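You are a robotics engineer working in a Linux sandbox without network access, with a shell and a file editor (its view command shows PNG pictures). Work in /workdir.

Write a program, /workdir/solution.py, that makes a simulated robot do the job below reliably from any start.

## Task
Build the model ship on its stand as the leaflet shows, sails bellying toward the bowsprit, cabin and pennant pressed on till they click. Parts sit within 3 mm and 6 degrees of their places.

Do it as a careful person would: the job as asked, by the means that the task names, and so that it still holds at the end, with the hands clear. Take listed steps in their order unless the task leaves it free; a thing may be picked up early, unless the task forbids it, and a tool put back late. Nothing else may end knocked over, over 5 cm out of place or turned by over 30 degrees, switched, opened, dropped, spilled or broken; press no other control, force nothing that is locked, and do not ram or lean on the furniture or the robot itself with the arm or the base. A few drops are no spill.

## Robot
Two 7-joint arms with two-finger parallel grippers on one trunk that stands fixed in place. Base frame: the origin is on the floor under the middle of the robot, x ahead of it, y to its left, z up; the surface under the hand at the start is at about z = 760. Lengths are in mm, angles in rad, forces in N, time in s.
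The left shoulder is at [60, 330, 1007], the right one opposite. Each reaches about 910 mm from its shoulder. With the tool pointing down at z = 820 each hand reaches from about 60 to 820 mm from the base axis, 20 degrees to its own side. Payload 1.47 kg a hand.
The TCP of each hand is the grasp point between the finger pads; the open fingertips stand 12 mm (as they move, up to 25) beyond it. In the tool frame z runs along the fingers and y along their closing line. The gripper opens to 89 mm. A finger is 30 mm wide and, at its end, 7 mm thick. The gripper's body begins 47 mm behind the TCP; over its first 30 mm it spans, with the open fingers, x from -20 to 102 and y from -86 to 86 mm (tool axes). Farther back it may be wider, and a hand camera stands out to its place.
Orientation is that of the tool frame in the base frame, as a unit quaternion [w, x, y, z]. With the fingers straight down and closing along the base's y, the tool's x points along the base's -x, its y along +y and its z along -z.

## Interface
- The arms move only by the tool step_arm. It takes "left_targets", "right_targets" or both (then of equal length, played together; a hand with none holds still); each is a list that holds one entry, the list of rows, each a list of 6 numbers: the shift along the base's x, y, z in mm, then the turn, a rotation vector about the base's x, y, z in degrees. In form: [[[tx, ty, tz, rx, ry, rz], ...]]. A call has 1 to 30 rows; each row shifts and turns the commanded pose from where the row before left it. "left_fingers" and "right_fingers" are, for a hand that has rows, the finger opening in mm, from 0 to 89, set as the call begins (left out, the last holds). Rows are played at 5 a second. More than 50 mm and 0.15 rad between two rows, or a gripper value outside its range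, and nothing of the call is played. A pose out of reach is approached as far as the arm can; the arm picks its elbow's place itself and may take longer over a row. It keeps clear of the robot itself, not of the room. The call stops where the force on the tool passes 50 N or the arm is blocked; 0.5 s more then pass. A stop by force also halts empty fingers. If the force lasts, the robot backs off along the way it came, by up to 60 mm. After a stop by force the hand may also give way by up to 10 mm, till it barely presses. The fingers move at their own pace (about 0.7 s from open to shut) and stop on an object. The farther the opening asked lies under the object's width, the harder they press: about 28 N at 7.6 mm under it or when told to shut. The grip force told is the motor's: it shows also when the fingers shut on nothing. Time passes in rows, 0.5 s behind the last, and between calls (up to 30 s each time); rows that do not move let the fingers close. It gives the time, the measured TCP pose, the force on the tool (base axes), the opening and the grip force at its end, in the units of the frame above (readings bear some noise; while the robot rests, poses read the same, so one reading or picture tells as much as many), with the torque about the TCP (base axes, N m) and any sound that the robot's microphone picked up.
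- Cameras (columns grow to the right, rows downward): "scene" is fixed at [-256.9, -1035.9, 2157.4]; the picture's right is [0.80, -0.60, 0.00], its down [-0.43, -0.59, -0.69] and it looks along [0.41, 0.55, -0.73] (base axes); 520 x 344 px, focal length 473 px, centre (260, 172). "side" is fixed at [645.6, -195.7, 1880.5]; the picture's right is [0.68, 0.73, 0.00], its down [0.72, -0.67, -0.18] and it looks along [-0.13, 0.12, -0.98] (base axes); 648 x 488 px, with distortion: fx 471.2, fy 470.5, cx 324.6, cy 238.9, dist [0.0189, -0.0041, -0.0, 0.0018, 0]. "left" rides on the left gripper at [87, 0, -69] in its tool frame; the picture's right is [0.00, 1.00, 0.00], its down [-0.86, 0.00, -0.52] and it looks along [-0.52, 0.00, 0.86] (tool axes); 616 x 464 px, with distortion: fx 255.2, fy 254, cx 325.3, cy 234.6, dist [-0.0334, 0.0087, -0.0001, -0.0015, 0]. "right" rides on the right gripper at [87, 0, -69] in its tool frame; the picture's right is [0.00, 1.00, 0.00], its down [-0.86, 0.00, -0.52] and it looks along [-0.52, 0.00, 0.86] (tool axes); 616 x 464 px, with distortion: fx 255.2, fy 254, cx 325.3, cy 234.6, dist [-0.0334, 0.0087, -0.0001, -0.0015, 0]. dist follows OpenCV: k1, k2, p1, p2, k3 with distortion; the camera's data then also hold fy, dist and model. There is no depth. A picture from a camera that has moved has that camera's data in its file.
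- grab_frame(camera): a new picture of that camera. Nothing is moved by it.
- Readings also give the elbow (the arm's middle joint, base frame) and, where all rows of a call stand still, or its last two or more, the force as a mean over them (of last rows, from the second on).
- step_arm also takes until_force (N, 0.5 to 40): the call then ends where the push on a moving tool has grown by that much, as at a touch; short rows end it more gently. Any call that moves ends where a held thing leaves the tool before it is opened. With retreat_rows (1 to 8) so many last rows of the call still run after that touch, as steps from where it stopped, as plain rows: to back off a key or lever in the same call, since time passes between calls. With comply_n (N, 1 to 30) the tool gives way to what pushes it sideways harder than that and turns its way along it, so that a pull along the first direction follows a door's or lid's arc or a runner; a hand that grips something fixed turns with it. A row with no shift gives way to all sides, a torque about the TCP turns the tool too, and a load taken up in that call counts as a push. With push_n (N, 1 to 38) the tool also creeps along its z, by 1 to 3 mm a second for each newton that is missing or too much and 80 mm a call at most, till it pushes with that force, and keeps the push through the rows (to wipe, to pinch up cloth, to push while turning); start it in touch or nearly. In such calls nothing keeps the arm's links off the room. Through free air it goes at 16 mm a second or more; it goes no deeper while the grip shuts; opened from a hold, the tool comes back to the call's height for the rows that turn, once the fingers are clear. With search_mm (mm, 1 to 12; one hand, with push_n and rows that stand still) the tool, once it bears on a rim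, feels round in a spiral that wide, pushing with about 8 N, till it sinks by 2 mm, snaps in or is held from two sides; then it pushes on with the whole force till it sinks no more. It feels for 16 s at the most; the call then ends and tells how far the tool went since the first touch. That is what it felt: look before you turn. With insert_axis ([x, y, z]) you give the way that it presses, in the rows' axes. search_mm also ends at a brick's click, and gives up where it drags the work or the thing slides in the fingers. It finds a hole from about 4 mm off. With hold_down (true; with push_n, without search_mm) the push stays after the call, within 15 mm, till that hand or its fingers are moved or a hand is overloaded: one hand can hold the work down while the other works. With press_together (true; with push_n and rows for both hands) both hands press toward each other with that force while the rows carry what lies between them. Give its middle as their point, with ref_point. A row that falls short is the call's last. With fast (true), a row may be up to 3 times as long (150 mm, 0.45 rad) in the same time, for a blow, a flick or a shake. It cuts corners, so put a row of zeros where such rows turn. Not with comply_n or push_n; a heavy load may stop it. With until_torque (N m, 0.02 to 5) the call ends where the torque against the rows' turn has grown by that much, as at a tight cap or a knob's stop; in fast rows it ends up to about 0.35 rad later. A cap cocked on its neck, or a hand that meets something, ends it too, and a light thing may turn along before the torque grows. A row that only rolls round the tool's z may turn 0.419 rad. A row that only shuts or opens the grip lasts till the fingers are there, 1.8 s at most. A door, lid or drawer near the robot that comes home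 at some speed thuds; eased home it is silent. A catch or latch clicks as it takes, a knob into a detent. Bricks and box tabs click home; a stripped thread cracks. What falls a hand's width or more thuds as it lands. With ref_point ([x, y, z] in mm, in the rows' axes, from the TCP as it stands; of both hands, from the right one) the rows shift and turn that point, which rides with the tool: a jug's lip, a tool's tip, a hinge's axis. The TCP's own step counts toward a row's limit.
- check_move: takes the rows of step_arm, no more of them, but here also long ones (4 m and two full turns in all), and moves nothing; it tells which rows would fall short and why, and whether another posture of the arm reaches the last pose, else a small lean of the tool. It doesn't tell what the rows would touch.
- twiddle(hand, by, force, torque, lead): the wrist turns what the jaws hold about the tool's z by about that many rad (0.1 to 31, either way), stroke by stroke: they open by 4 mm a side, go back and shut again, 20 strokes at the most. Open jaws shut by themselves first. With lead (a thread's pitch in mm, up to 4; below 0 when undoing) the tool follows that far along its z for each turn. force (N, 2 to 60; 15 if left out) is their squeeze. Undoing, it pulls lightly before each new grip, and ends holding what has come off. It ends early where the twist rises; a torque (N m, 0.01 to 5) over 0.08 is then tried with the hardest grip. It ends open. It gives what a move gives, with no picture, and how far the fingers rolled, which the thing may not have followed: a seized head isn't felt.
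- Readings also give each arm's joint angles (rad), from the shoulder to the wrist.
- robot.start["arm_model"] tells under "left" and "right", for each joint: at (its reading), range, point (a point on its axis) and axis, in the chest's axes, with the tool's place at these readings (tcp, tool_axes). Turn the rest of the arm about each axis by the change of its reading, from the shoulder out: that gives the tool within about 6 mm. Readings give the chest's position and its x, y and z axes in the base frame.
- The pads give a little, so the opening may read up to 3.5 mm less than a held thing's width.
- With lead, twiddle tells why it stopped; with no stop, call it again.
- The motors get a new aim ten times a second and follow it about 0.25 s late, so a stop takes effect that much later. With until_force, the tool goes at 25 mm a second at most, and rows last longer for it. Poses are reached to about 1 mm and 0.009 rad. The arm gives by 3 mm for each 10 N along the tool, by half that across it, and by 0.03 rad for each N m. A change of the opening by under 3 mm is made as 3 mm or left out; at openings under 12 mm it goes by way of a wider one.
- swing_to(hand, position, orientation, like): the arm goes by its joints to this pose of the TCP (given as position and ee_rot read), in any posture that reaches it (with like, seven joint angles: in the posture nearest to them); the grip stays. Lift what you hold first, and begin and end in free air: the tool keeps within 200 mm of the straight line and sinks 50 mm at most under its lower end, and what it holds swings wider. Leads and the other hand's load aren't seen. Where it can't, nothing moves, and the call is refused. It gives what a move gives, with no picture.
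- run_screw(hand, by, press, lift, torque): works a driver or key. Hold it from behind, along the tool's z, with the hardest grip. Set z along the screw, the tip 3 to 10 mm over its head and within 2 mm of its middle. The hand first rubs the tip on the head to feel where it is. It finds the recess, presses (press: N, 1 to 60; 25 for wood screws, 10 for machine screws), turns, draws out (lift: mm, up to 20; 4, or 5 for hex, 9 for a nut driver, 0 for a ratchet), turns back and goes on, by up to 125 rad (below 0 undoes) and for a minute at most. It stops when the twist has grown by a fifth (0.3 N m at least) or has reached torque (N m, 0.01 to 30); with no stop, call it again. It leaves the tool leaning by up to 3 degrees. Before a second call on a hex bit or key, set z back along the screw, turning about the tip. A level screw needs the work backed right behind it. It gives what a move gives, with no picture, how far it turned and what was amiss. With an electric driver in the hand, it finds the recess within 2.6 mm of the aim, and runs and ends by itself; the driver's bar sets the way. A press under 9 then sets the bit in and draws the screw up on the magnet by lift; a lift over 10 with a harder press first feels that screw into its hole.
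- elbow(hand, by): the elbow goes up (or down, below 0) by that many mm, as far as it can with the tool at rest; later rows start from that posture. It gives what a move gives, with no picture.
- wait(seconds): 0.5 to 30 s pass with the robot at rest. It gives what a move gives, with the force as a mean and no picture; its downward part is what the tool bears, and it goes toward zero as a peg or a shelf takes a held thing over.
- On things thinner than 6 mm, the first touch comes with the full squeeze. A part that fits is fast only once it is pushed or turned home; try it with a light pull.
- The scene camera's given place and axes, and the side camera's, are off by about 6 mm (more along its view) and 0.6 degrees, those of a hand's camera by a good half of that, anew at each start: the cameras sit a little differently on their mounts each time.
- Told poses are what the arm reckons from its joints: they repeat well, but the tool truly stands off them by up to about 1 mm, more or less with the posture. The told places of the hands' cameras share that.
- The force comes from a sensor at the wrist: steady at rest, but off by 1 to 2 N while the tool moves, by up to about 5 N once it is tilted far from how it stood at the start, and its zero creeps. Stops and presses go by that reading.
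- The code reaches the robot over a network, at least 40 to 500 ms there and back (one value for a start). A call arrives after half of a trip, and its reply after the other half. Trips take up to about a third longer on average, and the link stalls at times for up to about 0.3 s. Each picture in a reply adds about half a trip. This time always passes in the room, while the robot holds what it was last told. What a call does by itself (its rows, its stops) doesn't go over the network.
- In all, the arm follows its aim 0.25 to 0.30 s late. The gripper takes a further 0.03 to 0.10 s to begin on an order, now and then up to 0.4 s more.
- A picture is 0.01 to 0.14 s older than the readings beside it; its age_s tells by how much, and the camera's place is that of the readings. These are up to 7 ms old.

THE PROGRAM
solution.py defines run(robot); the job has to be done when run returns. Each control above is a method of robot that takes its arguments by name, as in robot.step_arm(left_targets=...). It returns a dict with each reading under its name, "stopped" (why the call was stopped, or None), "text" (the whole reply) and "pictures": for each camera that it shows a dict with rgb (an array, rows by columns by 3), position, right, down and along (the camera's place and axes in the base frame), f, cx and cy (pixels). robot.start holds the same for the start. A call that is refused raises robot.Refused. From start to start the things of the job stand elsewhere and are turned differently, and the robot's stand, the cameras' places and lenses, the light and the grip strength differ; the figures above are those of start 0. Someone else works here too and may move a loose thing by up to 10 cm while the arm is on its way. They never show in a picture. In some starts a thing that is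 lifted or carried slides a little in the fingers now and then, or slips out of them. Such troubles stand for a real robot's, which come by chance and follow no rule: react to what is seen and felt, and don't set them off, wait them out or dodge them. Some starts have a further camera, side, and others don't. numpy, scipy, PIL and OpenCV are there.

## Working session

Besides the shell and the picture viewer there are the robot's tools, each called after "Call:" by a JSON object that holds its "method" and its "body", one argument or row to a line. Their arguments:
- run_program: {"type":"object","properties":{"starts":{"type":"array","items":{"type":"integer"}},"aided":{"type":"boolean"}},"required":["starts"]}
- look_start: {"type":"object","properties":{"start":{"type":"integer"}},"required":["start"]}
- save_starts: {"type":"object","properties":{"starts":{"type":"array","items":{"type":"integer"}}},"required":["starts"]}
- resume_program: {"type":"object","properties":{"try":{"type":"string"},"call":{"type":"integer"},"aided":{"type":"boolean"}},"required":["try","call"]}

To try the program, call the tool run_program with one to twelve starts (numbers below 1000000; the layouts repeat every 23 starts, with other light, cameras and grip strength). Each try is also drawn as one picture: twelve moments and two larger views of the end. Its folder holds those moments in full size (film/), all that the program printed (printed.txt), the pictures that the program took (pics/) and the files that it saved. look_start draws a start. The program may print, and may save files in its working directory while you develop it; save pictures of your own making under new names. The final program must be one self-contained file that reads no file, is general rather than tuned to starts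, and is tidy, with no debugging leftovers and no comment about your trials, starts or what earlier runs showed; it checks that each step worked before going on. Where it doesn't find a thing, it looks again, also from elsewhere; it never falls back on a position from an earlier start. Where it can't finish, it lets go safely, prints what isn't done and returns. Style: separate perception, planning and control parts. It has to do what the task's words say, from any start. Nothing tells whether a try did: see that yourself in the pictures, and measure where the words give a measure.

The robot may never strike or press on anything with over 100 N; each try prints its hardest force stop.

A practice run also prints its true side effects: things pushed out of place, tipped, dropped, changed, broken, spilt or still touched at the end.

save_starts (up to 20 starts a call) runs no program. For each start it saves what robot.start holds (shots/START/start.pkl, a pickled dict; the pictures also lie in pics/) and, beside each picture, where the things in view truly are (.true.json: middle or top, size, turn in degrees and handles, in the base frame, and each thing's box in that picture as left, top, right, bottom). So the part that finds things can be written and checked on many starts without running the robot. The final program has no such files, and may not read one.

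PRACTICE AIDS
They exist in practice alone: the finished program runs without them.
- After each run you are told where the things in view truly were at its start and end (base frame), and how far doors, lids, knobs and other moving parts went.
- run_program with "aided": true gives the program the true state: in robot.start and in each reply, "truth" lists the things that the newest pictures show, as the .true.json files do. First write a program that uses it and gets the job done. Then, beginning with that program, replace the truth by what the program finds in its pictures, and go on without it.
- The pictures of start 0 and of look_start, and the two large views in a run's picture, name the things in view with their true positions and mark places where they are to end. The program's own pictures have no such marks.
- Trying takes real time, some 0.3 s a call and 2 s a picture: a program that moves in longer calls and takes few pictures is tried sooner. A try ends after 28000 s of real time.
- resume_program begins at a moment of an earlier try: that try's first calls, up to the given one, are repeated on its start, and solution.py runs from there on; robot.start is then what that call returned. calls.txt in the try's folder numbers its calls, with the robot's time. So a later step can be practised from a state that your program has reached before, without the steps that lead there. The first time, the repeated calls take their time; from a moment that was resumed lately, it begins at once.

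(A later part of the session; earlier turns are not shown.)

```bash
cd /workdir && cat src/c_vision3.py
```

```text
def habits_of(name):
    """How a part may lie, the likeliest way first: as usual, tumbled, or tumbled onto the ship."""
    habit, frame = HABITS[name], turn(Z, -BRACE * (name in MAST_HOLES))
    faces = [(turn(Y, pitch) @ turn(Z, spin) @ frame, 15) for pitch, spin in ((0, 0), (180, 0), (90, 0), (90, 90), (90, 180), (90, 270))]
    tumbled = replace(habit, colours=habit.colours + ("white",) * (name == "hull"), rests=faces, heights=(TABLE - 3, BOARD + 12))
    return habit, tumbled, replace(tumbled, heights=(BOARD + 12, TABLE + KEEL + DECK + 12))


LEVEL = Slack((5, 5, 1.5), (0.3, 0.3, 5))
LOOSE = Slack(6, 9)
SEATED = Slack(3, 3)
IN_HAND = Slack((3, 0.8, 3), (3, 6, 3), np.array([0, 0, 18.0]))
WIDE, NARROW = (9, 6, 4, 3, 2), (6, 4, 3, 2)
# The share of a part's outline that is borne out when it is surely found, and that under which it is not found.
SURE = {"stand": 0.6, "hull": 0.6, "cabin": 0.5, "bowsprit": 0.52, "pennant": 0.45, **dict.fromkeys(MAST_HOLES, 0.6)}
LIKELY = {name: share - 0.14 for name, share in SURE.items()}


@dataclass
class Sighting:
    """A body fitted to views, the share of its outline that they bear out, and that outline's length."""
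    body: Body = None
    share: float = 0.0
    count: int = 0

    def merit(self):
        return self.share * self.count ** 0.3


def best_of(sightings):
    return max(sightings, key=Sighting.merit, default=Sighting())


def examine(views, body, slack, known, spans=NARROW):
    body = replace(body)
    views = [view for view in views if view.covers(view.pixels(carry(body.seen_from(view), body.shape.centre)), -40)]
    return Sighting(body, *agreement(fit(views, {body: slack}, known, spans)))


def identify(views, shape, habit, region, known):
    """The best sighting of a shape in a region."""
    slack = LOOSE if any(wobble for _, wobble in habit.rests) else LEVEL
    return best_of(examine(views, Body(shape, pose), slack, known) for pose, _ in search(views, shape, habit, region, known))


def around(point, reach):
    return point[:2] - reach, point[:2] + reach


def ground_map(views, colour, xs, ys, height):
    """For a grid on a level plane: whether any view shows this colour there."""
    spots = box(xs, ys, (height,))
    ground = [COLOURS.index(name) for name in (colour, "cloth", "wood", "white")]
    found = np.zeros(len(spots), bool)
    for view in views:
        points = carry(inverse(view.eye()), spots)
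        pixels = view.pixels(points)
        shades = view.sample(pixels.reshape(len(xs), len(ys), 2)).reshape(-1, 1, 3) * view.camera.gain
        off = unlikeness(shades, ground)
        found |= view.covers(pixels, 5) & (points[:, 2] > 0) & (off[:, 0] <= off.min(1)) & (off[:, 0] < 25)
    return found.reshape(len(xs), len(ys))


def find_boards(views):
    """The two parts boards, the left one first."""
    grid, shape = 5, SHAPES["board"]
    xs, ys = np.arange(250, 900, grid), np.arange(-750, 700, grid)
    wood, cloth = ground_map(views, "wood", xs, ys, BOARD), ground_map(views, "cloth", xs, ys, TABLE)
    size = (shape.half_size[:2] * 2 / grid).astype(int)
    inside, outside = (cv2.boxFilter(np.float32(wood) - cloth, -1, tuple(size + rim), normalize=False,
                                     borderType=cv2.BORDER_CONSTANT) for rim in (0, 8))
    score, boards = 2 * inside - outside, []
    for side in (1, -1):
        row, column = np.unravel_index(np.argmax(np.where(side * ys > 50, score, -np.inf)), score.shape)
        board = Body(shape, shift(xs[row], ys[column], TABLE) @ turn(Z, -90))
        fit(views, {board: Slack((15, 15, 0.1), (0.01, 0.01, 6))}, spans=(18, 12, 6, 3))
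        boards.append(board)
    return boards


def find_leaflet(views, boards):
    """How far ahead the leaflet's foot is: where the cloth ends behind the gap between the boards."""
    x, y = np.mean([board.pose[:2, 3] for board in boards], 0)
    xs = np.arange(x + 110, x + 330, 2)
    cloth = ground_map(views, "cloth", xs, np.arange(y - 190, y + 160, 5), TABLE).mean(1) > 0.15
    return xs[np.argmax(np.convolve(~cloth, np.ones(25), "valid"))]


def obstacle(*clouds):
    return Shape([Piece("obstacle", "white", cloud, 0) for cloud in clouds])


CHOCKS = obstacle(box((-55, 28), (8, 112), (0, 23)))
RACK = obstacle(box((-130, 90), (-12, 32), (0, 29)))
TABLE_TOP = obstacle(box((250, 1300), 1200, (TABLE - 200, TABLE)))
# The leaflet leans back from its foot; the party things stand beside and behind it.
BACKDROP = obstacle(np.vstack([box((0, 600), 1200, (TABLE,)), box((135, 600), 1200, (TABLE + 265,))]),
                    box((135, 600), 1200, (TABLE, 1800)))
WHOLE_TABLE = ((280, -800), (900, 700))
SEARCH_ORDER = ("stand", "hull", "tall mast", "middle mast", "short mast", "cabin", "bowsprit", "pennant")


class Scene:
    """What is believed about the room, and how views bring that up to date.

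    parts holds the parts whose poses are known and lost the last known places of the others.
    built lists the parts of the ship so far; they move along with the stand.
    """

    def __init__(self):
        self.parts, self.lost, self.built = {}, {}, []
        self.boards, self.fixtures = [], [Body(TABLE_TOP, np.eye(4))]
        self.front = self.back = 0.0

    # ---- what is known

    def others(self, *names):
        return [body for name, body in self.parts.items() if name not in names]

    def resting(self, *but):
        return [body for body in self.others(*but) if not body.hand]

    def loose(self, *but):
        """The names of the parts that lie about."""
        return [name for name, body in self.parts.items() if not body.hand and name not in (*self.built, *but)]

    def load(self, hand):
        """The name of the part that a hand holds, if any."""
        return next((name for name, body in self.parts.items() if body.hand == hand), None)

    def middle(self, name):
        return carry(self.parts[name].pose, SHAPES[name].centre)

    def seat(self, name):
        return self.parts[BASES[name]].pose @ SEATS[name]

    def ground(self, points):
        """The height of the board or table under each point."""
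        over = [within(carry(inverse(board.pose), points), around(np.zeros(2), board.shape.half_size[:2])) for board in self.boards]
        return np.where(np.any(over, 0), BOARD, TABLE)

    def ship(self, *but):
        """The built parts as one rigid body."""
        pose = self.parts["stand"].pose
        return Body(Shape([replace(piece, points=carry(inverse(pose) @ self.parts[name].pose, piece.points))
                           for name in self.built if name not in but for piece in SHAPES[name].pieces]), pose)

    def move_ship(self, pose):
        change = pose @ inverse(self.parts["stand"].pose)
        for name in self.built:
            self.parts[name].pose = change @ self.parts[name].pose

    def unbuild(self, name):
        """A part no longer counts as built, and what sat on it is lost."""
        if name in self.built:
            self.built.remove(name)
        for rider in [other for other in self.built if BASES.get(other) == name]:
            self.lose(rider, self.middle(rider))

    def lose(self, name, place):
        self.unbuild(name)
        self.parts.pop(name, None)
        self.lost[name] = np.array(place)

    # ---- what views tell

    def furnish(self, boards, back):
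        self.boards, self.back = boards, back
        self.front = min(carry(board.pose, board.shape.corners)[:, 0].min() for board in boards)
        self.fixtures += boards + [Body(CHOCKS, boards[0].pose), Body(RACK, boards[1].pose), Body(BACKDROP, shift(back))]

    def survey(self, views):
        """Finds the boards, the leaflet and the parts, and with them how the cameras sit."""
        boards = find_boards(views)
        self.furnish(boards, find_leaflet(views, boards))
        for name in SEARCH_ORDER:
            if not self.locate(name, views, WHOLE_TABLE):
                self.lose(name, boards[name in MAST_HOLES].pose[:3, 3])
        fit(views, {body: LEVEL if lean(body.pose) < 1 else LOOSE for body in self.others()}, spans=(3, 2, 2), calibrate=True)

    def flattened(self, sighting, views, known):
        """A sighting of a nearly upright part as standing flat on the ground, if the views allow that."""
        body = sighting.body
        if body and lean(body.pose) < 25:
            middle = carry(body.pose, body.shape.centre)
            pose = turn(Z, heading(body.pose))
            pose[:3, 3] = np.r_[(middle - carry(pose, body.shape.centre))[:2], self.ground(middle)]
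            if abs(pose[2, 3] - body.pose[2, 3]) < 10:
                flat = examine(views, Body(body.shape, pose), LEVEL, known)
                return flat if flat.share > sighting.share - 0.05 else sighting
        return sighting

    def locate(self, name, views, region=None):
        """Measures a resting part; if it is not where it was, searches a region for it. Tells whether it is found."""
        known, best = self.others(name), Sighting()
        if name in self.parts:
            best = self.flattened(examine(views, self.parts[name], LOOSE, known, WIDE), views, known)
        for habit in habits_of(name):
            if best.share < SURE[name]:
                rival = identify(views, SHAPES[name], habit, region or around(self.middle(name), 150), known)
                best = best_of([best, self.flattened(rival, views, known)])
        if best.share > LIKELY[name]:
            self.parts[name] = best.body
            self.lost.pop(name, None)
        return best.share > LIKELY[name]

    def locate_ship(self, views):
        """Measures the ship; if it is not where it was, searches round there. Tells whether it is found."""
        ship, known = self.ship(), self.others(*self.built)
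        best = examine(views, ship, LEVEL, known, WIDE)
        if best.share < SURE["stand"]:
            habit = replace(HABITS["stand"], colours=("oak", "white") if "hull" in self.built else ("brass",))
            best = best_of([best, identify(views, ship.shape, habit, around(ship.pose[:3, 3], 150), known)])
        if best.share > LIKELY["stand"]:
            self.move_ship(best.body.pose)
        return best.share > LIKELY["stand"]

    def review(self, name, views):
        """Brings the loose parts next to a part up to date, as far as the views show them."""
        for other in self.loose(name):
            if np.linalg.norm(self.middle(other) - self.middle(name)) < SHAPES[name].radius + SHAPES[other].radius + 50:
                if examine(views, self.parts[other], SEATED, self.others(other), (2,)).count > 120:
                    self.locate(other, views)

    def track(self, name, views):
        """Measures how a held part sits in the fingers, where it may have slid or swung."""
        part, known = self.parts[name], self.others(name)
        best = examine(views, part, IN_HAND, known, WIDE)
        if best.share < SURE[name]:
            slips = [motion(np.r_[x, 0, z, 0, np.radians(swing), 0], IN_HAND.pivot) @ part.pose
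                     for x, z, swing in itertools.product((-6, 0, 6), (-6, 0, 6, 12), (-32, -16, 0, 16, 32))]
            slips += [part.pose @ turn(Z, spin) for spin in (-45, -30, -15, 15, 30, 45)]
            rival = best_of(examine(views[-1:], replace(part, pose=pose), IN_HAND, known, (8, 4, 3)) for pose in slips)
            rival = examine(views, rival.body, IN_HAND, known)
            best = rival if rival.merit() > 1.15 * best.merit() else best
        if best.share > LIKELY[name]:
            self.parts[name] = best.body

    def measure(self, views, slacks, spans):
        """Fits the named parts, each by itself, along with the rest of the ship. Gives their sightings."""
        ship, bodies = self.ship(*slacks), {name: replace(self.parts[name]) for name in slacks}
        outlines = fit(views, {ship: LEVEL, **{bodies[name]: slack for name, slack in slacks.items()}},
                       self.others(*slacks, *self.built), spans)
        self.move_ship(ship.pose)
        return {name: Sighting(body, *agreement([outline for outline in outlines if outline.body is body]))
                for name, body in bodies.items()}

    def align(self, name, views):
        """Measures a held part and what it goes onto in the same views."""
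        slacks = {name: IN_HAND, **({"tall mast": SEATED} if name == "pennant" else {})}
        for other, sighting in self.measure(views, slacks, NARROW).items():
            if sighting.share > LIKELY[other]:
                self.parts[other] = sighting.body

    def judge(self, name, views):
        """How a built part sits: True if on its seat, False if not, None if the views do not tell."""
        base = {"tall mast": SEATED} if name == "pennant" else {}
        found = self.measure(views, {name: SEATED, **base}, WIDE)
        if min(sighting.share - LIKELY[other] for other, sighting in found.items()) < 0:
            return None
        self.parts.update({other: sighting.body for other, sighting in found.items()})
        seated = np.less(gap_between(self.seat(name), self.parts[name].pose), (3.5, 6)).all()
        if seated and name not in MAST_HOLES and not base:
            self.parts[name].pose = self.seat(name)
        return bool(seated)
```

```bash
cd /workdir && cat src/d_planning.py | head -330
```

```text
# ======================================================================================
# Planning
# ======================================================================================

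DOWN = turn(Y, 180)
SIDES = {"left": 1, "right": -1}
OTHER = {"left": "right", "right": "left"}
LEVERS = np.array([700, 700, 500, 500, 300, 400, 120])
BACK_OFF = 65.0
LIFT = 45.0
HOVER = 28.0
FREE_AIR = 24.0
MARGIN = 20.0


class Setback(Exception):
    """Something did not go as planned."""


class Arm:
    """An arm's kinematics, for many postures at once."""

    def __init__(self, start, hand):
        model = start["arm_model"][hand]
        chest = pose_of(np.transpose(start["chest axes"]), start["chest position"])
        self.zero = np.array(model["at"])
        self.low, self.high = np.transpose(model["range"]) + [[0.12], [-0.12]]
        self.low[3], self.high[3] = 0.55, 2.6
        self.points = carry(chest, model["point"])
        self.axes = unit(np.array(model["axis"]) @ chest[:3, :3].T)
        self.tool = chest @ pose_of(np.transpose(model["tool_axes"]), model["tcp"])

    def forward(self, joints):
        """The tool's poses, and the points and directions of the joints' axes."""
        angles = np.atleast_2d(joints) - self.zero
        link = np.tile(np.eye(4), (len(angles), 1, 1))
        points, axes = np.empty((2, len(angles), 7, 3))
        for index, (point, axis) in enumerate(zip(self.points, self.axes)):
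            points[:, index], axes[:, index] = link[:, :3, :3] @ point + link[:, :3, 3], link[:, :3, :3] @ axis
            cross, angle = np.cross(np.eye(3), axis), angles[:, index, None, None]
            link[:, :3, :3] = link[:, :3, :3] @ (np.eye(3) + np.sin(angle) * cross + (1 - np.cos(angle)) * cross @ cross)
            link[:, :3, 3] = points[:, index] - link[:, :3, :3] @ point
        return link @ self.tool, points, axes

    def tool_at(self, joints):
        return self.forward(joints)[0][0]

    def strain(self, joints):
        """How awkward postures are, and how that changes with each joint."""
        weights = np.array([0.15, 0.05, 0.5, 0, 0.05, 0, 0])
        over = np.maximum(joints - self.high + 0.45, 0) + np.minimum(joints - self.low - 0.45, 0)
        return (weights * joints ** 2 + 8 * over ** 2).sum(-1), weights * joints + 8 * over

    def solve(self, tools, joints, rounds=26, ease=0.2):
        """Postures near the given ones that put the tool at these poses, and whether they do."""
        tools, joints = np.reshape(tools, (-1, 4, 4)), np.array(joints, float, ndmin=2)
        for left in range(rounds, -1, -1):
            reached, points, axes = self.forward(joints)
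            spin = Rotation.from_matrix(tools[:, :3, :3] @ reached[:, :3, :3].transpose(0, 2, 1)).as_rotvec()
            error = np.c_[(tools - reached)[:, :3, 3] / 300, spin]
            if not left:
                return joints, np.abs(error).max(1) < 0.003
            effect = np.concatenate([np.cross(axes, reached[:, None, :3, 3] - points) / 300, axes], 2)
            relief = -self.strain(joints)[1] * (ease if left > 6 else 0)
            system = effect.transpose(0, 2, 1) @ effect + np.eye(6) * (0.003 if left > 6 else 1e-4)
            missing = error - np.einsum("nj,njk->nk", relief, effect)
            step = relief + (effect @ np.linalg.solve(system, missing[..., None]))[..., 0]
            joints = joints + step * np.minimum(1, 0.5 / (np.abs(step).max(1, keepdims=True) + 1e-9))
            if ease and left > 12:
                joints[:, 6] = (joints[:, 6] + np.pi) % (2 * np.pi) - np.pi
                joints[:, :6] = joints[:, :6].clip(self.low[:6], self.high[:6])
            else:
                joints = joints.clip(self.low, self.high)

    def postures(self, tools):
        """For each pose of the tool the easiest posture and its strain, which is endless out of reach."""
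        tools = np.reshape(tools, (-1, 4, 4))
        wrists = carry(shift(*-self.points[0]), tools[:, :3, 3] - 200 * tools[:, :3, 2])
        seeds = np.tile([0, 0.3, 0, 1.5, 0, 1.2, 0], (3, len(tools), 1))
        seeds[..., 0] = np.arctan2(wrists[:, 1], wrists[:, 0]) * np.sign(self.axes[0, 2])
        seeds[..., 4] = np.array([0, -1.2, 1.2])[:, None]
        seeds, tools = seeds.reshape(-1, 7), np.tile(tools, (3, 1, 1))
        tool_axes = self.forward(seeds)[0][:, :3, :2]
        roll = np.einsum("nij,ni->jn", tool_axes, tools[:, :3, 0])
        seeds[:, 6] = np.arctan2(roll[1], roll[0]) * np.sign(self.axes[6] @ self.tool[:3, 2])
        joints, reached = self.solve(tools, seeds)
        strains = np.where(reached, self.strain(joints)[0], np.inf).reshape(3, -1)
        return joints.reshape(3, -1, 7)[strains.argmin(0), np.arange(strains.shape[1])], strains.min(0)

    def follows(self, joints, tool):
        """Whether the arm gets from a posture to a nearby pose of the tool without a large change."""
        end, reached = self.solve(tool, joints, rounds=8, ease=0)
        return reached[0] and np.abs(end - joints).max() < 1.0

    def bones(self, joints):
        """The ends of the rods that stand for the arm's links."""
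        return self.forward(joints)[1][0, [1, 2, 3, 4, 6]]


def gap(one, other, limit):
    """How far apart two bodies in the room are, as far as that is under the limit."""
    relative = inverse(one.pose) @ other.pose
    if np.linalg.norm(carry(relative, other.shape.centre) - one.shape.centre) > one.shape.radius + other.shape.radius + limit:
        return limit
    limit = one.shape.nearest(carry(relative, other.shape.wire), limit)
    return limit if limit <= 0 else other.shape.nearest(carry(inverse(relative), one.shape.wire), limit)


def clearance(bodies, obstacles, limit):
    for body, other in itertools.product(bodies, obstacles):
        limit = gap(body, other, limit)
        if limit <= 0:
            break
    return limit


def backed(tool, distance):
    return tool @ shift(z=-distance)


def raised(pose, height):
    return shift(z=height) @ pose


@dataclass(eq=False)
class Grasp:
    """The tool's pose in a part's frame. A firm grasp suits putting the part on."""
    pose: np.ndarray
    width: float
    opening: float
    cost: float
    firm: bool

    def approach(self, part_pose, distances=(0, 20, 40, BACK_OFF)):
        """The open gripper on its way to the part."""
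        return [Body(gripper(self.opening), backed(part_pose @ self.pose, distance)) for distance in distances]

    def suits(self, name):
        """Whether the gripper meets the part with its pads alone, and only where it is meant to."""
        part = Body(SHAPES[name], np.eye(4))
        return (clearance(self.approach(part.pose, (0, 25)), [part], 2) > 0.8
                and gap(Body(gripper(self.width + 3), self.pose), part, 2) > 0.3)


@dataclass
class Pinch:
    """A place where a part can be gripped.

    The fingers close along a line through the point, and come from the way, pitched about that line
    by so many degrees at most. Their tips pass the point by depth. Where the part is round, both
    directions may be spun about its upright axis.
    """
    point: tuple
    closing: np.ndarray
    way: np.ndarray
    width: float
    depth: float
    pitch: float
    cost: float = 0.0
    firm: bool = False
    spare: float = 14.0
    round: bool = False

    def grasp(self, spin, pitch, side, offset, depth):
        """The grasp with the point off the pads' middle by offset, toward their leading corner."""
        closing, way = carry(turn(Z, spin), [self.closing, self.way])
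        along = carry(turn(closing, pitch), way)
        axes = np.c_[np.cross(side * closing, along), side * closing, along]
        place = self.point + axes @ (offset * (-1 if axes[:, 0] @ way > 0 else 1), 0, depth - fingertip(self.width))
        cost = self.cost + 0.06 * abs(offset) + 0.3 * (self.depth - depth) + 0.8 * min(abs(pitch) / 45, 1.5) ** 2
        return Grasp(pose_of(axes, place), self.width, min(self.width + self.spare, OPEN), cost, self.firm and abs(pitch) <= 55)

    def usual_grasps(self):
        pitches = {sign * pitch for pitch in (0, 15, 30, 45, 60, 90, 120, 150, 180) for sign in (1, -1) if pitch <= self.pitch}
        for spin, pitch, side in itertools.product(range(0, 180, 30) if self.round else (0,), sorted(pitches), (1, -1)):
            yield from (self.grasp(spin, pitch, side, offset, self.depth) for offset in ((0, 8) if pitch else (0,)))

    def random_grasp(self, pose, random):
        """Any grasp here; on a round part that lies, the closing line is about level."""
        spin = random.uniform(0, 180) * self.round
        if self.round and lean(pose) > 40:
            spin = np.degrees(np.arctan2(pose[2, 1], pose[2, 0]) - np.arctan2(*self.closing[1::-1])) + random.normal(90, 3)
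        return self.grasp(spin, random.uniform(-1, 1) * self.pitch, random.choice((1, -1)), random.uniform(-11, 11.5),
                          random.uniform(0.55, 1) * self.depth)


def pinches_of(name):
    if name == "stand":
        yield Pinch((0, 0, 10), Y, -Z, 84, 6, 30, firm=True)
        yield Pinch((0, 0, 9), Z, Y, 18.6, 25, 180, 3)
    elif name == "hull":
        for x in (-10, -70, 50):
            yield Pinch((x, 0, 37), Y, -Z, 52, 10, 180, abs(x + 10) / 30, firm=x == -10, spare=20)
            yield Pinch((x + 30, 0, 22), Z, Y, 44.5, 8, 180, 2 + abs(x + 10) / 30, spare=24)
    elif name == "cabin":
        for closing, width in ((Y, 44.7), (X, 47.1)):
            yield Pinch((0, 0, 21), closing, -Z, width, 10, 180, firm=True, spare=18)
            yield Pinch((0, 0, 4), closing, Z, width - 3, 5, 45, 2, spare=18)
        for way in (X, Y, -X, -Y):
            yield Pinch(13 * (Z - way), Z, way, 25.9, 5, 45, 2)
    elif name == "bowsprit":
        spar = unit(np.array([0.92, 0, 0.38]))
        yield Pinch((1, 0, 10), Y, -Z, 17.7, 6.5, 180, firm=True)
        yield Pinch((-4, 0, 8), Z, Y, 16.5, 5, 180, 2)
        yield Pinch((42, 0, 22.3), Y, -spar, 4.4, 5, 180, 3)
        yield Pinch((42, 0, 22.3), np.cross(spar, Y), -spar, 4.4, 5, 180, 3)
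    elif name == "pennant":
        yield Pinch((0, 0, 7.5), Y, -Z, 14.8, 5.5, 180, firm=True, spare=12, round=True)
        yield Pinch((0, 0, 3), Y, Z, 14.8, 5, 45, 1, spare=12, round=True)
        yield Pinch((0, 0, 30), Y, -Z, 3.2, 7, 180, 2.5, firm=True, spare=12)
    else:
        yield Pinch((0, 0, MAST_HEIGHTS[name] - 9), Y, -Z, 16, 7.5, 120, firm=True, spare=12, round=True)
        yield Pinch((0, 0, 1.4), Y, Z, 24.1, 6, 120, 1.5, round=True)
        for closing in (X, Y):
            yield Pinch((0, 0, -10), closing, Z, 10.1, 5, 120, 2)
        for (yard, _, _), roll in itertools.product(SAILS[name][:2], (0, -25, 25, -50, 50, -90, 90)):
            way = carry(turn(Z, BRACE + roll), X)
            yield Pinch((0, 0, yard - 21), np.cross(Z, way), way, 7.2, 5, 45, abs(roll) / 40)


@lru_cache(maxsize=None)
def grasps_of(name):
    return [grasp for pinch in pinches_of(name) for grasp in pinch.usual_grasps() if grasp.suits(name)]


def goals_of(name, goal):
    return [goal, goal @ turn(Z, 180)] if name == "cabin" else [goal]


def pokes(point):
    """Poses of the shut gripper in which its lowest corner is just over a point."""
    tips = gripper(0).corners
    for spin, pitch, roll in itertools.product(range(0, 360, 45), (0, 15, 30, 45), (0, -20, 20)):
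        attitude = turn(Z, spin) @ turn(Y, pitch) @ turn(X, roll) @ DOWN
        for tool in (attitude, attitude @ turn(Z, 180)) if pitch else (attitude,):
            corners = carry(tool, tips)
            touching = corners[corners[:, 2] < corners[:, 2].min() + 0.5].mean(0)
            yield Grasp(shift(*point + 2 * Z - touching) @ tool, 0, 0, pitch / 45 + abs(roll) / 20, False)


@dataclass
class Option:
    """A way for a hand to have a part that is at a given pose."""
    hand: str
    grasp: Grasp
    joints: np.ndarray
    cost: float


@dataclass
class Meeting:
    """A handover: the giver's tool pose and posture, and how the other hand takes the part."""
    tool: np.ndarray
    joints: np.ndarray
    taking: Option


@dataclass
class Plan:
    """How to fetch a part: by which picking, and with which handover if it needs one."""
    cost: float = np.inf
    picking: Option = None
    meeting: Meeting = None


class Planner:
    """Chooses grasps, places and paths from what the scene holds and where the arms are."""

    def __init__(self, start, scene, rig):
        self.arms = {hand: Arm(start, hand) for hand in HANDS}
        self.scene, self.rig = scene, rig
        self.random, self.tried = np.random.default_rng(0), []

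    # ---- clearances

    def obstacles(self, *but):
        return self.scene.fixtures + self.scene.resting(*but)

    def hand_bodies(self, hand, tool, *but):
        """A hand as it is now, with its load, at a pose of the tool."""
        loads = [Body(body.shape, tool @ body.pose) for body in self.scene.others(*but) if body.hand == hand]
        return [Body(gripper(self.rig.opening(hand)), tool)] + loads

    def links(self, hand, joints):
        bones = self.arms[hand].bones(joints)
        return Body(obstacle(*[rod(start, end, 55) for start, end in zip(bones, bones[1:])]), np.eye(4))

    def surroundings(self, hand, *but):
        """All that a hand must keep clear of: the room, and the other arm with its load."""
        other = OTHER[hand]
        return self.obstacles(*but) + self.hand_bodies(other, self.rig.tool(other), *but) + [self.links(other, self.rig.joints(other))]

    def arm_clearance(self, hand, joints, obstacles, limit):
        bones = self.arms[hand].bones(joints)
        spots = np.linspace(bones[:-1], bones[1:], 7).reshape(-1, 3)
        return min(body.shape.nearest(carry(inverse(body.pose), spots), limit + 55) for body in obstacles) - 55

    def room_at(self, hand, joints, obstacles, limit):
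        """How much room a hand, its load and its arm have in a posture. The load is kept back from the table's edge."""
        bodies = self.hand_bodies(hand, self.arms[hand].tool_at(joints))
        for load in bodies[1:]:
            limit = min(limit, max(carry(load.pose, load.shape.centre)[0] - self.scene.front - 15, 5))
        return clearance(bodies, obstacles, self.arm_clearance(hand, joints, obstacles, limit))

    def can_slide(self, hand, tool, margin):
        """Whether a hand can go straight to a nearby pose, with a margin or no less room than it has."""
        start, obstacles = self.rig.tool(hand), self.surroundings(hand)
        rooms = [clearance(self.hand_bodies(hand, blend(start, tool, share)), obstacles, margin)
                 for share in np.linspace(0, 1, 6)]
        return min(rooms) >= min(margin, rooms[0] - 0.5) and self.arms[hand].follows(self.rig.joints(hand), tool)

    # ---- paths

    def way_out(self, hand, joints):
        """A posture in free air from which the tool can go straight to where it is in this posture."""
        arm, obstacles = self.arms[hand], self.surroundings(hand)
        tool, room = arm.tool_at(joints), self.room_at(hand, joints, obstacles, FREE_AIR)
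        if room >= FREE_AIR:
            return joints
        ways = [Z, -tool[:3, 2]] + [unit(carry(turn(Z, angle), X) + rise * Z) for rise in (1, 0.1) for angle in range(0, 360, 30)]
        best = (room, joints)
        for way in ways:
            posture, least = joints, room
            for distance in range(10, 140, 10):
                (posture,), (reached,) = arm.solve(shift(*way * distance) @ tool, posture, rounds=3, ease=0)
                ahead = self.room_at(hand, posture, obstacles, FREE_AIR)
                least = min(least, ahead)
                if not reached or least < min(room - 1, 10):
```

```bash
cd /workdir && cat src/d_planning.py | tail -n +331; cat src/e_control.py
```

```text
                    break
                merit = ahead + (least - room) - distance / 50 + 10 * (ahead >= FREE_AIR)
                best = max(best, (merit, posture), key=lambda pair: pair[0])
                if ahead >= FREE_AIR:
                    break
        return best[1]

    def waypoints(self, hand, start, goal):
        """Random postures about the way between two postures, ever farther from it."""
        arm, random = self.arms[hand], self.random
        for spread in (1, 1.5, 2, 2, 3, 3, 3, 4, 4, 4):
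            seeds = start + (goal - start) * random.uniform(-0.3, 1.3, (50, 1)).clip(0, 1)
            tools = arm.forward(seeds)[0]
            tools[:, :3, 3] += random.uniform((-45, -45, -5), (45, 45, 80), (len(seeds), 3)) * spread
            tools[:, :3, :3] = Rotation.from_rotvec(random.normal(size=(len(seeds), 3)) * 0.12 * spread).as_matrix() @ tools[:, :3, :3]
            yield from arm.solve(tools, seeds, rounds=12, ease=0)[0]

    def path(self, hand, goal):
        """Postures to pass on the way to a posture, such that the joints can go straight between them."""
        start, obstacles = self.rig.joints(hand), self.surroundings(hand)
        ends = [(end, self.room_at(hand, end, obstacles, MARGIN)) for end in (start, goal)]
        if ends[1][1] <= 0:
            raise Setback("there is no room for the hand where it should go")

        def progress(one, other):
            """The share of the straight way between two postures that is free."""
            length, along, free = np.abs(other - one) @ LEVERS + 1, 0.0, 0.0
            while free < length:
                joints = one + (other - one) * along / length
                room = self.room_at(hand, joints, obstacles, 70)
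                if room < min([MARGIN] + [least - 2 + 0.06 * np.abs(joints - end) @ LEVERS for end, least in ends]):
                    break
                free, along = along, min(along + max(room, 12), length)
            return free / length

        def grow(tree, target):
            """Extends a tree of routes toward a posture; gives the new route and whether it gets there."""
            route = min(tree, key=lambda route: np.linalg.norm((route[-1] - target) * LEVERS))
            share = progress(route[-1], target)
            if share > 0.1:
                tree.append(route := route + [route[-1] + (target - route[-1]) * (1 if share == 1 else 0.8 * share)])
            return route, share == 1

        trees, routes = ([[start]], [[goal]]), []
        for index, waypoint in enumerate(itertools.chain([goal], self.waypoints(hand, start, goal))):
            one, _ = grow(trees[index % 2], waypoint)
            other, met = grow(trees[1 - index % 2], one[-1])
            if met:
                route, short = (one + other[-2::-1])[::-1 if index % 2 else 1], [0]
                while short[-1] < len(route) - 1:
                    short.append(next(far for far in range(len(route) - 1, short[-1], -1)
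                                      if far == short[-1] + 1 or progress(route[short[-1]], route[far]) == 1))
                routes.append(np.array(route)[short])
                if len(short) == 2 or len(routes) > 5:
                    break
        if not routes:
            raise Setback("there is no free path")
        return min(routes, key=lambda route: (np.abs(np.diff(route, axis=0)) @ LEVERS + 60).sum())[1:]

    def parking(self, hand):
        """A posture out of the other arm's way."""
        tools = [shift(x, SIDES[hand] * y, z) @ turn(Z, yaw) @ DOWN for yaw in (0, 180, 90, -90)
                 for x, y, z in ((400, 480, 1060), (400, 560, 1120))]
        joints, strains = self.arms[hand].postures(tools)
        costs = strains + 0.3 * np.abs(joints - self.rig.joints(hand)).sum(1)
        return joints[min(range(len(tools)), key=lambda i: (self.room_at(hand, joints[i], self.obstacles(), 30) < 30, costs[i]))]

    def vantage(self, hand, point, distance, taken=(), slopes=(45, 60, 75)):
        """A posture from which a free hand's camera sees a point, from another side than the taken views."""
        seat, obstacles = self.rig.cameras[hand].seat, self.surroundings(hand)
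        tilt = np.degrees(np.arcsin(seat[2, 2]))
        tools = np.array([shift(*point) @ turn(Z, yaw) @ turn(Y, slope - tilt - 8) @ DOWN @ pose_of(place=-carry(seat, way))
                          for yaw in range(-180, 180, 30) for slope in slopes
                          for way in [carry(turn(X, 8), distance * Z)]])
        joints, costs = self.arms[hand].postures(tools)
        eyes = tools[:, :3] @ seat[:, 3]
        costs += 0.1 * np.abs(joints - self.rig.joints(hand)).sum(1)
        for view in taken:
            costs += 8 * np.maximum(unit(eyes - point) @ unit(view.eye()[:3, 3] - point) - 0.7, 0) / 0.3
        for index in np.argsort(costs)[:np.isfinite(costs).sum()]:
            if self.room_at(hand, joints[index], obstacles, 25) >= 25:
                return joints[index]
        return None

    # ---- grasps

    @staticmethod
    def from_above(pose, grasps):
        """The grasps that come down on a part at this pose, and stay over the table."""
        tools = [pose @ grasp.pose for grasp in grasps]
        return [grasp for grasp, tool in zip(grasps, tools)
                if tool[2, 2] < -0.3 and carry(tool, gripper(grasp.opening).corners)[:, 2].min() > TABLE + 1]

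    def options(self, pose, grasps, obstacles, height, hands=HANDS):
        """The ways to have a part at a pose, and to take it from there or set it there from a height."""
        grasps = self.from_above(pose, grasps)
        if not grasps:
            return []
        tools = np.array([pose @ grasp.pose for grasp in grasps])
        rooms, found = {}, []
        for hand in hands:
            arm = self.arms[hand]
            joints, strains = arm.postures(tools)
            for other_tools in (backed(tools, BACK_OFF), raised(tools, height)):
                others, reached = arm.solve(other_tools, joints, rounds=8, ease=0)
                strains = np.where(reached, np.maximum(strains, arm.strain(others)[0]), np.inf)
            for index in np.flatnonzero(strains < 4):
                grasp, tool = grasps[index], tools[index]
                if index not in rooms:
                    shut = [Body(gripper(grasp.width + 2), raised(tool, up)) for up in np.linspace(0, height, 4)]
                    rooms[index] = clearance(grasp.approach(pose) + shut, obstacles, 10)
                if rooms[index] > 0.8 and self.arm_clearance(hand, joints[index], obstacles, 15) >= 15:
                    tried = sum(np.less(gap_between(tool, other), (15, 25)).all() for other in self.tried)
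                    cost = grasp.cost + strains[index] + 2 * (1 + tool[2, 2]) + 0.15 * (10 - rooms[index]) + 4 * tried
                    found.append(Option(hand, grasp, joints[index], cost))
        return sorted(found, key=lambda option: option.cost)

    def mountings(self, name, goal, grasps, hands=HANDS):
        return self.options(goal, [grasp for grasp in grasps if grasp.firm], self.obstacles(name), DEPTHS[name] + HOVER, hands)

    def pickings(self, name, tries=0):
        """The ways to pick a part up with its usual grasps, and with so many random ones."""
        pose, pinches = self.scene.parts[name].pose, list(pinches_of(name))
        extra = self.from_above(pose, [pinches[index % len(pinches)].random_grasp(pose, self.random) for index in range(tries)])
        return self.options(pose, grasps_of(name) + [grasp for grasp in extra if grasp.suits(name)], self.obstacles(name), LIFT)

    def pokings(self, hand, name, point):
        """The ways for a hand to press on a point of a part, well clear of the other arm."""
        pose, obstacles = self.scene.parts[name].pose, self.surroundings(hand)
        options = self.options(pose, pokes(np.array(point)), obstacles, 30, [hand])
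        return sorted(options, key=lambda option: option.cost - 0.1 * clearance(option.grasp.approach(pose), obstacles[-3:], 30))

    def fetching(self, name, goal, efforts=(0, 3000)):
        """The best plan to bring a resting part to its goal."""
        plans = [Plan()]
        for tries in efforts:
            pickings = self.pickings(name, tries)
            plans += [Plan(picking.cost + mounting.cost, picking) for end in goals_of(name, goal)
                      for mounting in self.mountings(name, end, dict.fromkeys(picking.grasp for picking in pickings))
                      for picking in pickings if picking.grasp is mounting.grasp and picking.hand == mounting.hand]
            if not any(plan.cost < 5 for plan in plans):
                plans.append(self.handover(name, goal, pickings))
            if any(plan.cost < 7 for plan in plans):
                break
        return min(plans, key=lambda plan: plan.cost)

    def handover(self, name, goal, holdings):
        """The plan with the best of the holdings from which the other hand can take the part to its goal."""
        mountings = self.mountings(name, goal, grasps_of(name))
        pairs = [(holding, mounting) for holding in holdings for mounting in mountings
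                 if holding.hand != mounting.hand and holding.grasp.pose[:3, 2] @ mounting.grasp.pose[:3, 2] < 0.6]
        tries = 0
        for holding, mounting in sorted(pairs, key=lambda pair: pair[0].cost + pair[1].cost)[:3000]:
            giver, taker = holding.grasp.approach(np.eye(4)), mounting.grasp.approach(np.eye(4))
            if clearance(giver[:1], taker, 4) < 4 or clearance(giver[1:], taker[:1], 4) < 4:
                continue
            if meeting := self.meeting(name, holding, mounting, goal):
                return Plan(holding.cost + mounting.cost + 3, holding, meeting)
            if (tries := tries + 1) > 8:
                break
        return Plan()

    def meeting(self, name, giving, taking, goal):
        """Where two hands can both have a part, low over the table."""
        ways = [option.grasp.pose[:3, 2] for option in (giving, taking)]
        toward = unit(ways[0] - ways[1]) * -SIDES[giving.hand]
        up = unit(-ways[0] - ways[1] + 0.01 * giving.grasp.pose[:3, 0])
        up = unit(up - (up @ toward) * toward)
        level = pose_of(np.array([np.cross(toward, up), toward, up])) @ shift(*-SHAPES[name].centre)
        random, front = self.random, self.scene.front
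        middle = np.mean([board.pose[1, 3] for board in self.scene.boards])
        poses = np.array([shift(*random.uniform((front + 70, middle - 330, 850), (self.scene.back - 60, middle + 330, 990)))
                          @ turn(Z, random.normal() * 25) @ turn(Y, random.uniform(-50, 10)) @ turn(X, random.normal() * 15) @ level
                          for _ in range(400)])
        (giver_joints, giver_strains), (taker_joints, taker_strains) = (
            self.arms[option.hand].postures(poses @ option.grasp.pose) for option in (giving, taking))
        middles = poses[:, :3] @ np.r_[SHAPES[name].centre, 1]
        over_ship = np.linalg.norm((middles - self.scene.parts["stand"].pose[:3, 3])[:, :2] / (150, 260), axis=1) < 1
        near_edge = np.maximum(front + 130 - middles[:, 0], 0) / 40
        ends = self.arms[giving.hand].tool_at(giving.joints), goal
        travel = sum(np.linalg.norm((middles - end[:3, 3])[:, :2], axis=1) for end in ends)
        costs = giver_strains + taker_strains + (middles[:, 2] - TABLE) / 60 + near_edge + 3 * over_ship + travel / 250
        obstacles = self.obstacles(name)
        for index in np.argsort(costs)[:min(80, np.isfinite(costs).sum())]:
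            pose = poses[index]
            hands = [option.grasp.approach(pose, (0, 1.3 * BACK_OFF)) for option in (giving, taking)]
            if (clearance(hands[0] + hands[1] + [Body(SHAPES[name], pose)], obstacles, 30) >= 30
                    and self.arm_clearance(giving.hand, giver_joints[index], obstacles + hands[1], 30) >= 30
                    and self.arm_clearance(taking.hand, taker_joints[index],
                                           obstacles + hands[0] + [self.links(giving.hand, giver_joints[index])], 30) >= 30
                    and self.arms[giving.hand].follows(giver_joints[index], hands[0][1].pose)
                    and self.arms[taking.hand].follows(taker_joints[index], hands[1][1].pose)):
                return Meeting(pose @ giving.grasp.pose, giver_joints[index], replace(taking, joints=taker_joints[index]))
        return None

    # ---- places

    def covers(self, name):
        """The loose parts that lie on a part."""
        part = self.scene.parts[name]

        def caught(lower, upper):
            return -sum(gap(Body(lower.shape, raised(lower.pose, height)), upper, 2) for height in (10, 16, 24, 34, LIFT))

        return [other for other in self.scene.loose(name)
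                if caught(part, self.scene.parts[other]) > max(caught(self.scene.parts[other], part), -8)]

    def intruders(self, berth):
        """The loose parts that lie in the room that the ship needs."""
        return [name for name in self.scene.loose("stand") if gap(Body(SHIP_ROOM, berth), self.scene.parts[name], 3) < 3]

    def berth(self):
        """A pose for the stand between the boards, where both arms reach the ship and parts lie clear of it."""
        ys = [board.pose[1, 3] for board in self.scene.boards]
        poses = np.array([shift(x, y, TABLE) @ turn(Z, -90) for x in self.scene.front + np.arange(60, 180, 20)
                          for y in np.mean(ys) + np.arange(-60, 61, 10)])
        tops = [raised(poses, 310) @ turn(Z, yaw) @ turn(X, pitch) @ DOWN for yaw, pitch in ((0, 15), (180, -15))]
        strains = [np.minimum(*(self.arms[hand].postures(top)[1] for top in tops)).clip(0, 4) for hand in HANDS]
        fits = np.array([clearance([Body(SHAPES["stand"], pose)], self.scene.fixtures[1:], 8) for pose in poses])
        room = np.array([clearance([Body(SHIP_ROOM, pose)], self.scene.resting("stand"), 50) for pose in poses])
        return poses[np.argmin(strains[0] + 0.5 * strains[1] + 0.04 * (50 - room) + 20 * (room < 5) + 20 * (8 - fits))]

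    def spots(self, name, attitude, berth):
        """Poses at which a part can be laid down in this attitude, turned about the vertical, with their drawbacks."""
        shape, scene, found = SHAPES[name], self.scene, []
        obstacles = scene.fixtures[3:] + scene.resting(name) + [Body(SHIP_ROOM, berth)] * (name != "stand")
        ys = [board.pose[1, 3] for board in scene.boards]
        low, high = (scene.front + 5, min(ys) - 250), (scene.back, max(ys) + 200)
        for _ in range(3000):
            pose = shift(*self.random.uniform(low, high)) @ turn(Z, self.random.uniform(-180, 180)) @ pose_of(attitude[:3, :3])
            points = carry(pose, shape.corners)
            if within(points, (low, high)).all():
                body = Body(shape, raised(pose, scene.ground(points).max() - points[:, 2].min()))
                room, uneven = clearance([body], obstacles, 40), np.ptp(scene.ground(points)) > 0
                if room > 5:
                    found.append((2 * uneven - room / 20 - min(points[:, 0].min() - scene.front, 50) / 25, body.pose))
            if len(found) > 80:
                break
        return sorted(found, key=lambda spot: spot[0])

    def layby(self, name, attitude, held, berth, goal=None):
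        """How and where a hand can lay a part down as it has it; if there is a goal, so that it can be fetched to it."""
        ways = [(drawback + option.cost, option, spot) for drawback, spot in self.spots(name, attitude, berth)[:40]
                for option in self.options(spot, [held.grasp], self.obstacles(name), HOVER, [held.hand])]
        ways = sorted(ways, key=lambda way: way[0])[:6]
        actual, costs = self.scene.parts[name], []
        for cost, _, spot in ways:
            self.scene.parts[name] = Body(actual.shape, spot)
            costs.append(cost + (0 if goal is None else min(self.fetching(name, goal, [0]).cost, 50)))
        self.scene.parts[name] = actual
        return ways[np.argmin(costs)][1:] if ways else None

    def relay(self, name, berth):
        """A picking after which a part can be laid down elsewhere."""
        for picking in self.pickings(name, 3000)[:8]:
            if self.layby(name, self.scene.parts[name].pose, picking, berth):
                return picking
        raise Setback(f"there is no way to move the {name}")


SHIP_ROOM = obstacle(box(100, 42, (0, 20)), box(18, 72, (0, 60)), box((-125, 150), 45, (30, 300)))


# ======================================================================================
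# Control
# ======================================================================================

STILL = np.zeros(6)


class Rig:
    """The robot's controls, its latest readings, and the poses that its hands were last told."""

    def __init__(self, robot):
        self.robot, self.readings = robot, dict(robot.start)
        self.cameras = {hand: Camera(hand, robot.start["pictures"][hand], self.tool(hand)) for hand in HANDS}
        self.aims = {hand: self.tool(hand) for hand in HANDS}
        self.clicks = 0

    def call(self, control, **arguments):
        try:
            reply = getattr(self.robot, control)(**arguments)
        except self.robot.Refused as refusal:
            raise Setback(f"{control} was refused: {refusal}") from None
        self.readings.update(reply)
        self.clicks += any(sound in str(reply.get("heard")) for sound in ("snap", "click"))
        return reply

    def tool(self, hand):
        axes = Rotation.from_quat(np.roll(self.readings[f"{hand}_ee_rot"], -1)).as_matrix()
        return pose_of(axes, self.readings[f"{hand}_position"])

    def joints(self, hand):
        return np.array(self.readings[f"{hand}_joint angles"])

    def opening(self, hand):
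        return self.readings[f"{hand}_gripper_width"]

    def force(self, hand):
        return np.array(self.readings[f"{hand}_force"])

    def view(self, hand):
        """A picture, taken once the arm has come to rest."""
        self.call("wait", seconds=0.5)
        rgb = self.call("grab_frame", camera=hand)["pictures"][hand]["rgb"]
        return View(self.cameras[hand], rgb, {h: self.tool(h) for h in HANDS}, {h: self.opening(h) for h in HANDS})

    def step(self, hand, step, count=1, **options):
        """Plays rows that each make this step (mm and rad); tells why it was stopped, if it was."""
        rows = [np.r_[step[:3], np.degrees(step[3:])].tolist()] * count
        stopped = self.call("step_arm", **{f"{hand}_targets": [rows]}, **options)["stopped"]
        aim = self.aims[hand]
        if stopped and "until_force" in options and "as was asked" in stopped:
            count = (self.tool(hand) - aim)[:3, 3] @ step[:3] / (step[:3] @ step[:3])
        elif stopped or "push_n" in options:
            aim, count = self.tool(hand), 0
        self.aims[hand] = motion(step * count, aim[:3, 3]) @ aim
        return stopped

    def fingers(self, hand, opening):
        self.step(hand, STILL, **{f"{hand}_fingers": float(opening)})

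    def swing(self, hand, tool, joints):
        orientation = np.roll(Rotation.from_matrix(tool[:3, :3]).as_quat(), 1)
        stopped = self.call("swing_to", hand=hand, position=tool[:3, 3].tolist(), orientation=orientation.tolist(),
                            like=joints.tolist())["stopped"]
        self.aims[hand] = self.tool(hand) if stopped else tool
        if stopped:
            raise Setback(stopped)

    def line(self, hand, tool, pace, **options):
        """Goes straight to a pose at so many mm a row; tells why it was stopped, if it was."""
        step = step_between(self.aims[hand], tool)
        count = int(max(np.linalg.norm(step[:3]) / pace, np.linalg.norm(step[3:]) / min(0.1, pace / 100))) + 1
        for done in range(0, count, 30):
            stopped = self.step(hand, step / count, min(30, count - done), **options)
            if stopped:
                return stopped
        return None

    def slide(self, hand, tool, pace=20.0, near=0.1):
        """Goes straight to a pose through free air, unless it is that near already."""
        if np.less(gap_between(self.aims[hand], tool), (near, near / 3)).all():
            return
        for _ in range(2):
            stopped = self.line(hand, tool, pace)
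            if stopped:
                raise Setback(stopped)
            if np.less(gap_between(self.tool(hand), tool), (3.5, 1.5)).all():
                return
            self.aims[hand] = self.tool(hand)
        raise Setback("the arm fell short")

    def touch(self, hand, tool, force, pace=1.5):
        """Goes slowly toward a pose till it meets something; tells how far it stayed short."""
        stopped = self.line(hand, tool, pace, until_force=float(force))
        if stopped and "as was asked" not in stopped:
            raise Setback(stopped)
        return gap_between(self.tool(hand), tool)[0]

    def press(self, hand, force, lowest, free, stride=1.5):
        """Presses straight down till there is a click or this force, or the tool sinks to the lowest height.

        free is the force that the hand reads when it touches nothing. The arm would also push
        sideways as it bends, so it is steered to where that push is nil.
        """
        clicks = self.clicks
        for _ in range(int(force / stride) + 4):
            push = self.force(hand) - free
            if self.clicks > clicks or push[2] > force or self.tool(hand)[2, 3] < lowest:
                break
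            stopped = self.step(hand, np.r_[np.clip(0.15 * push[:2], -1, 1), -stride, 0, 0, 0] / 2, 2)
            if stopped:
                raise Setback(stopped)
        return self.clicks > clicks
```

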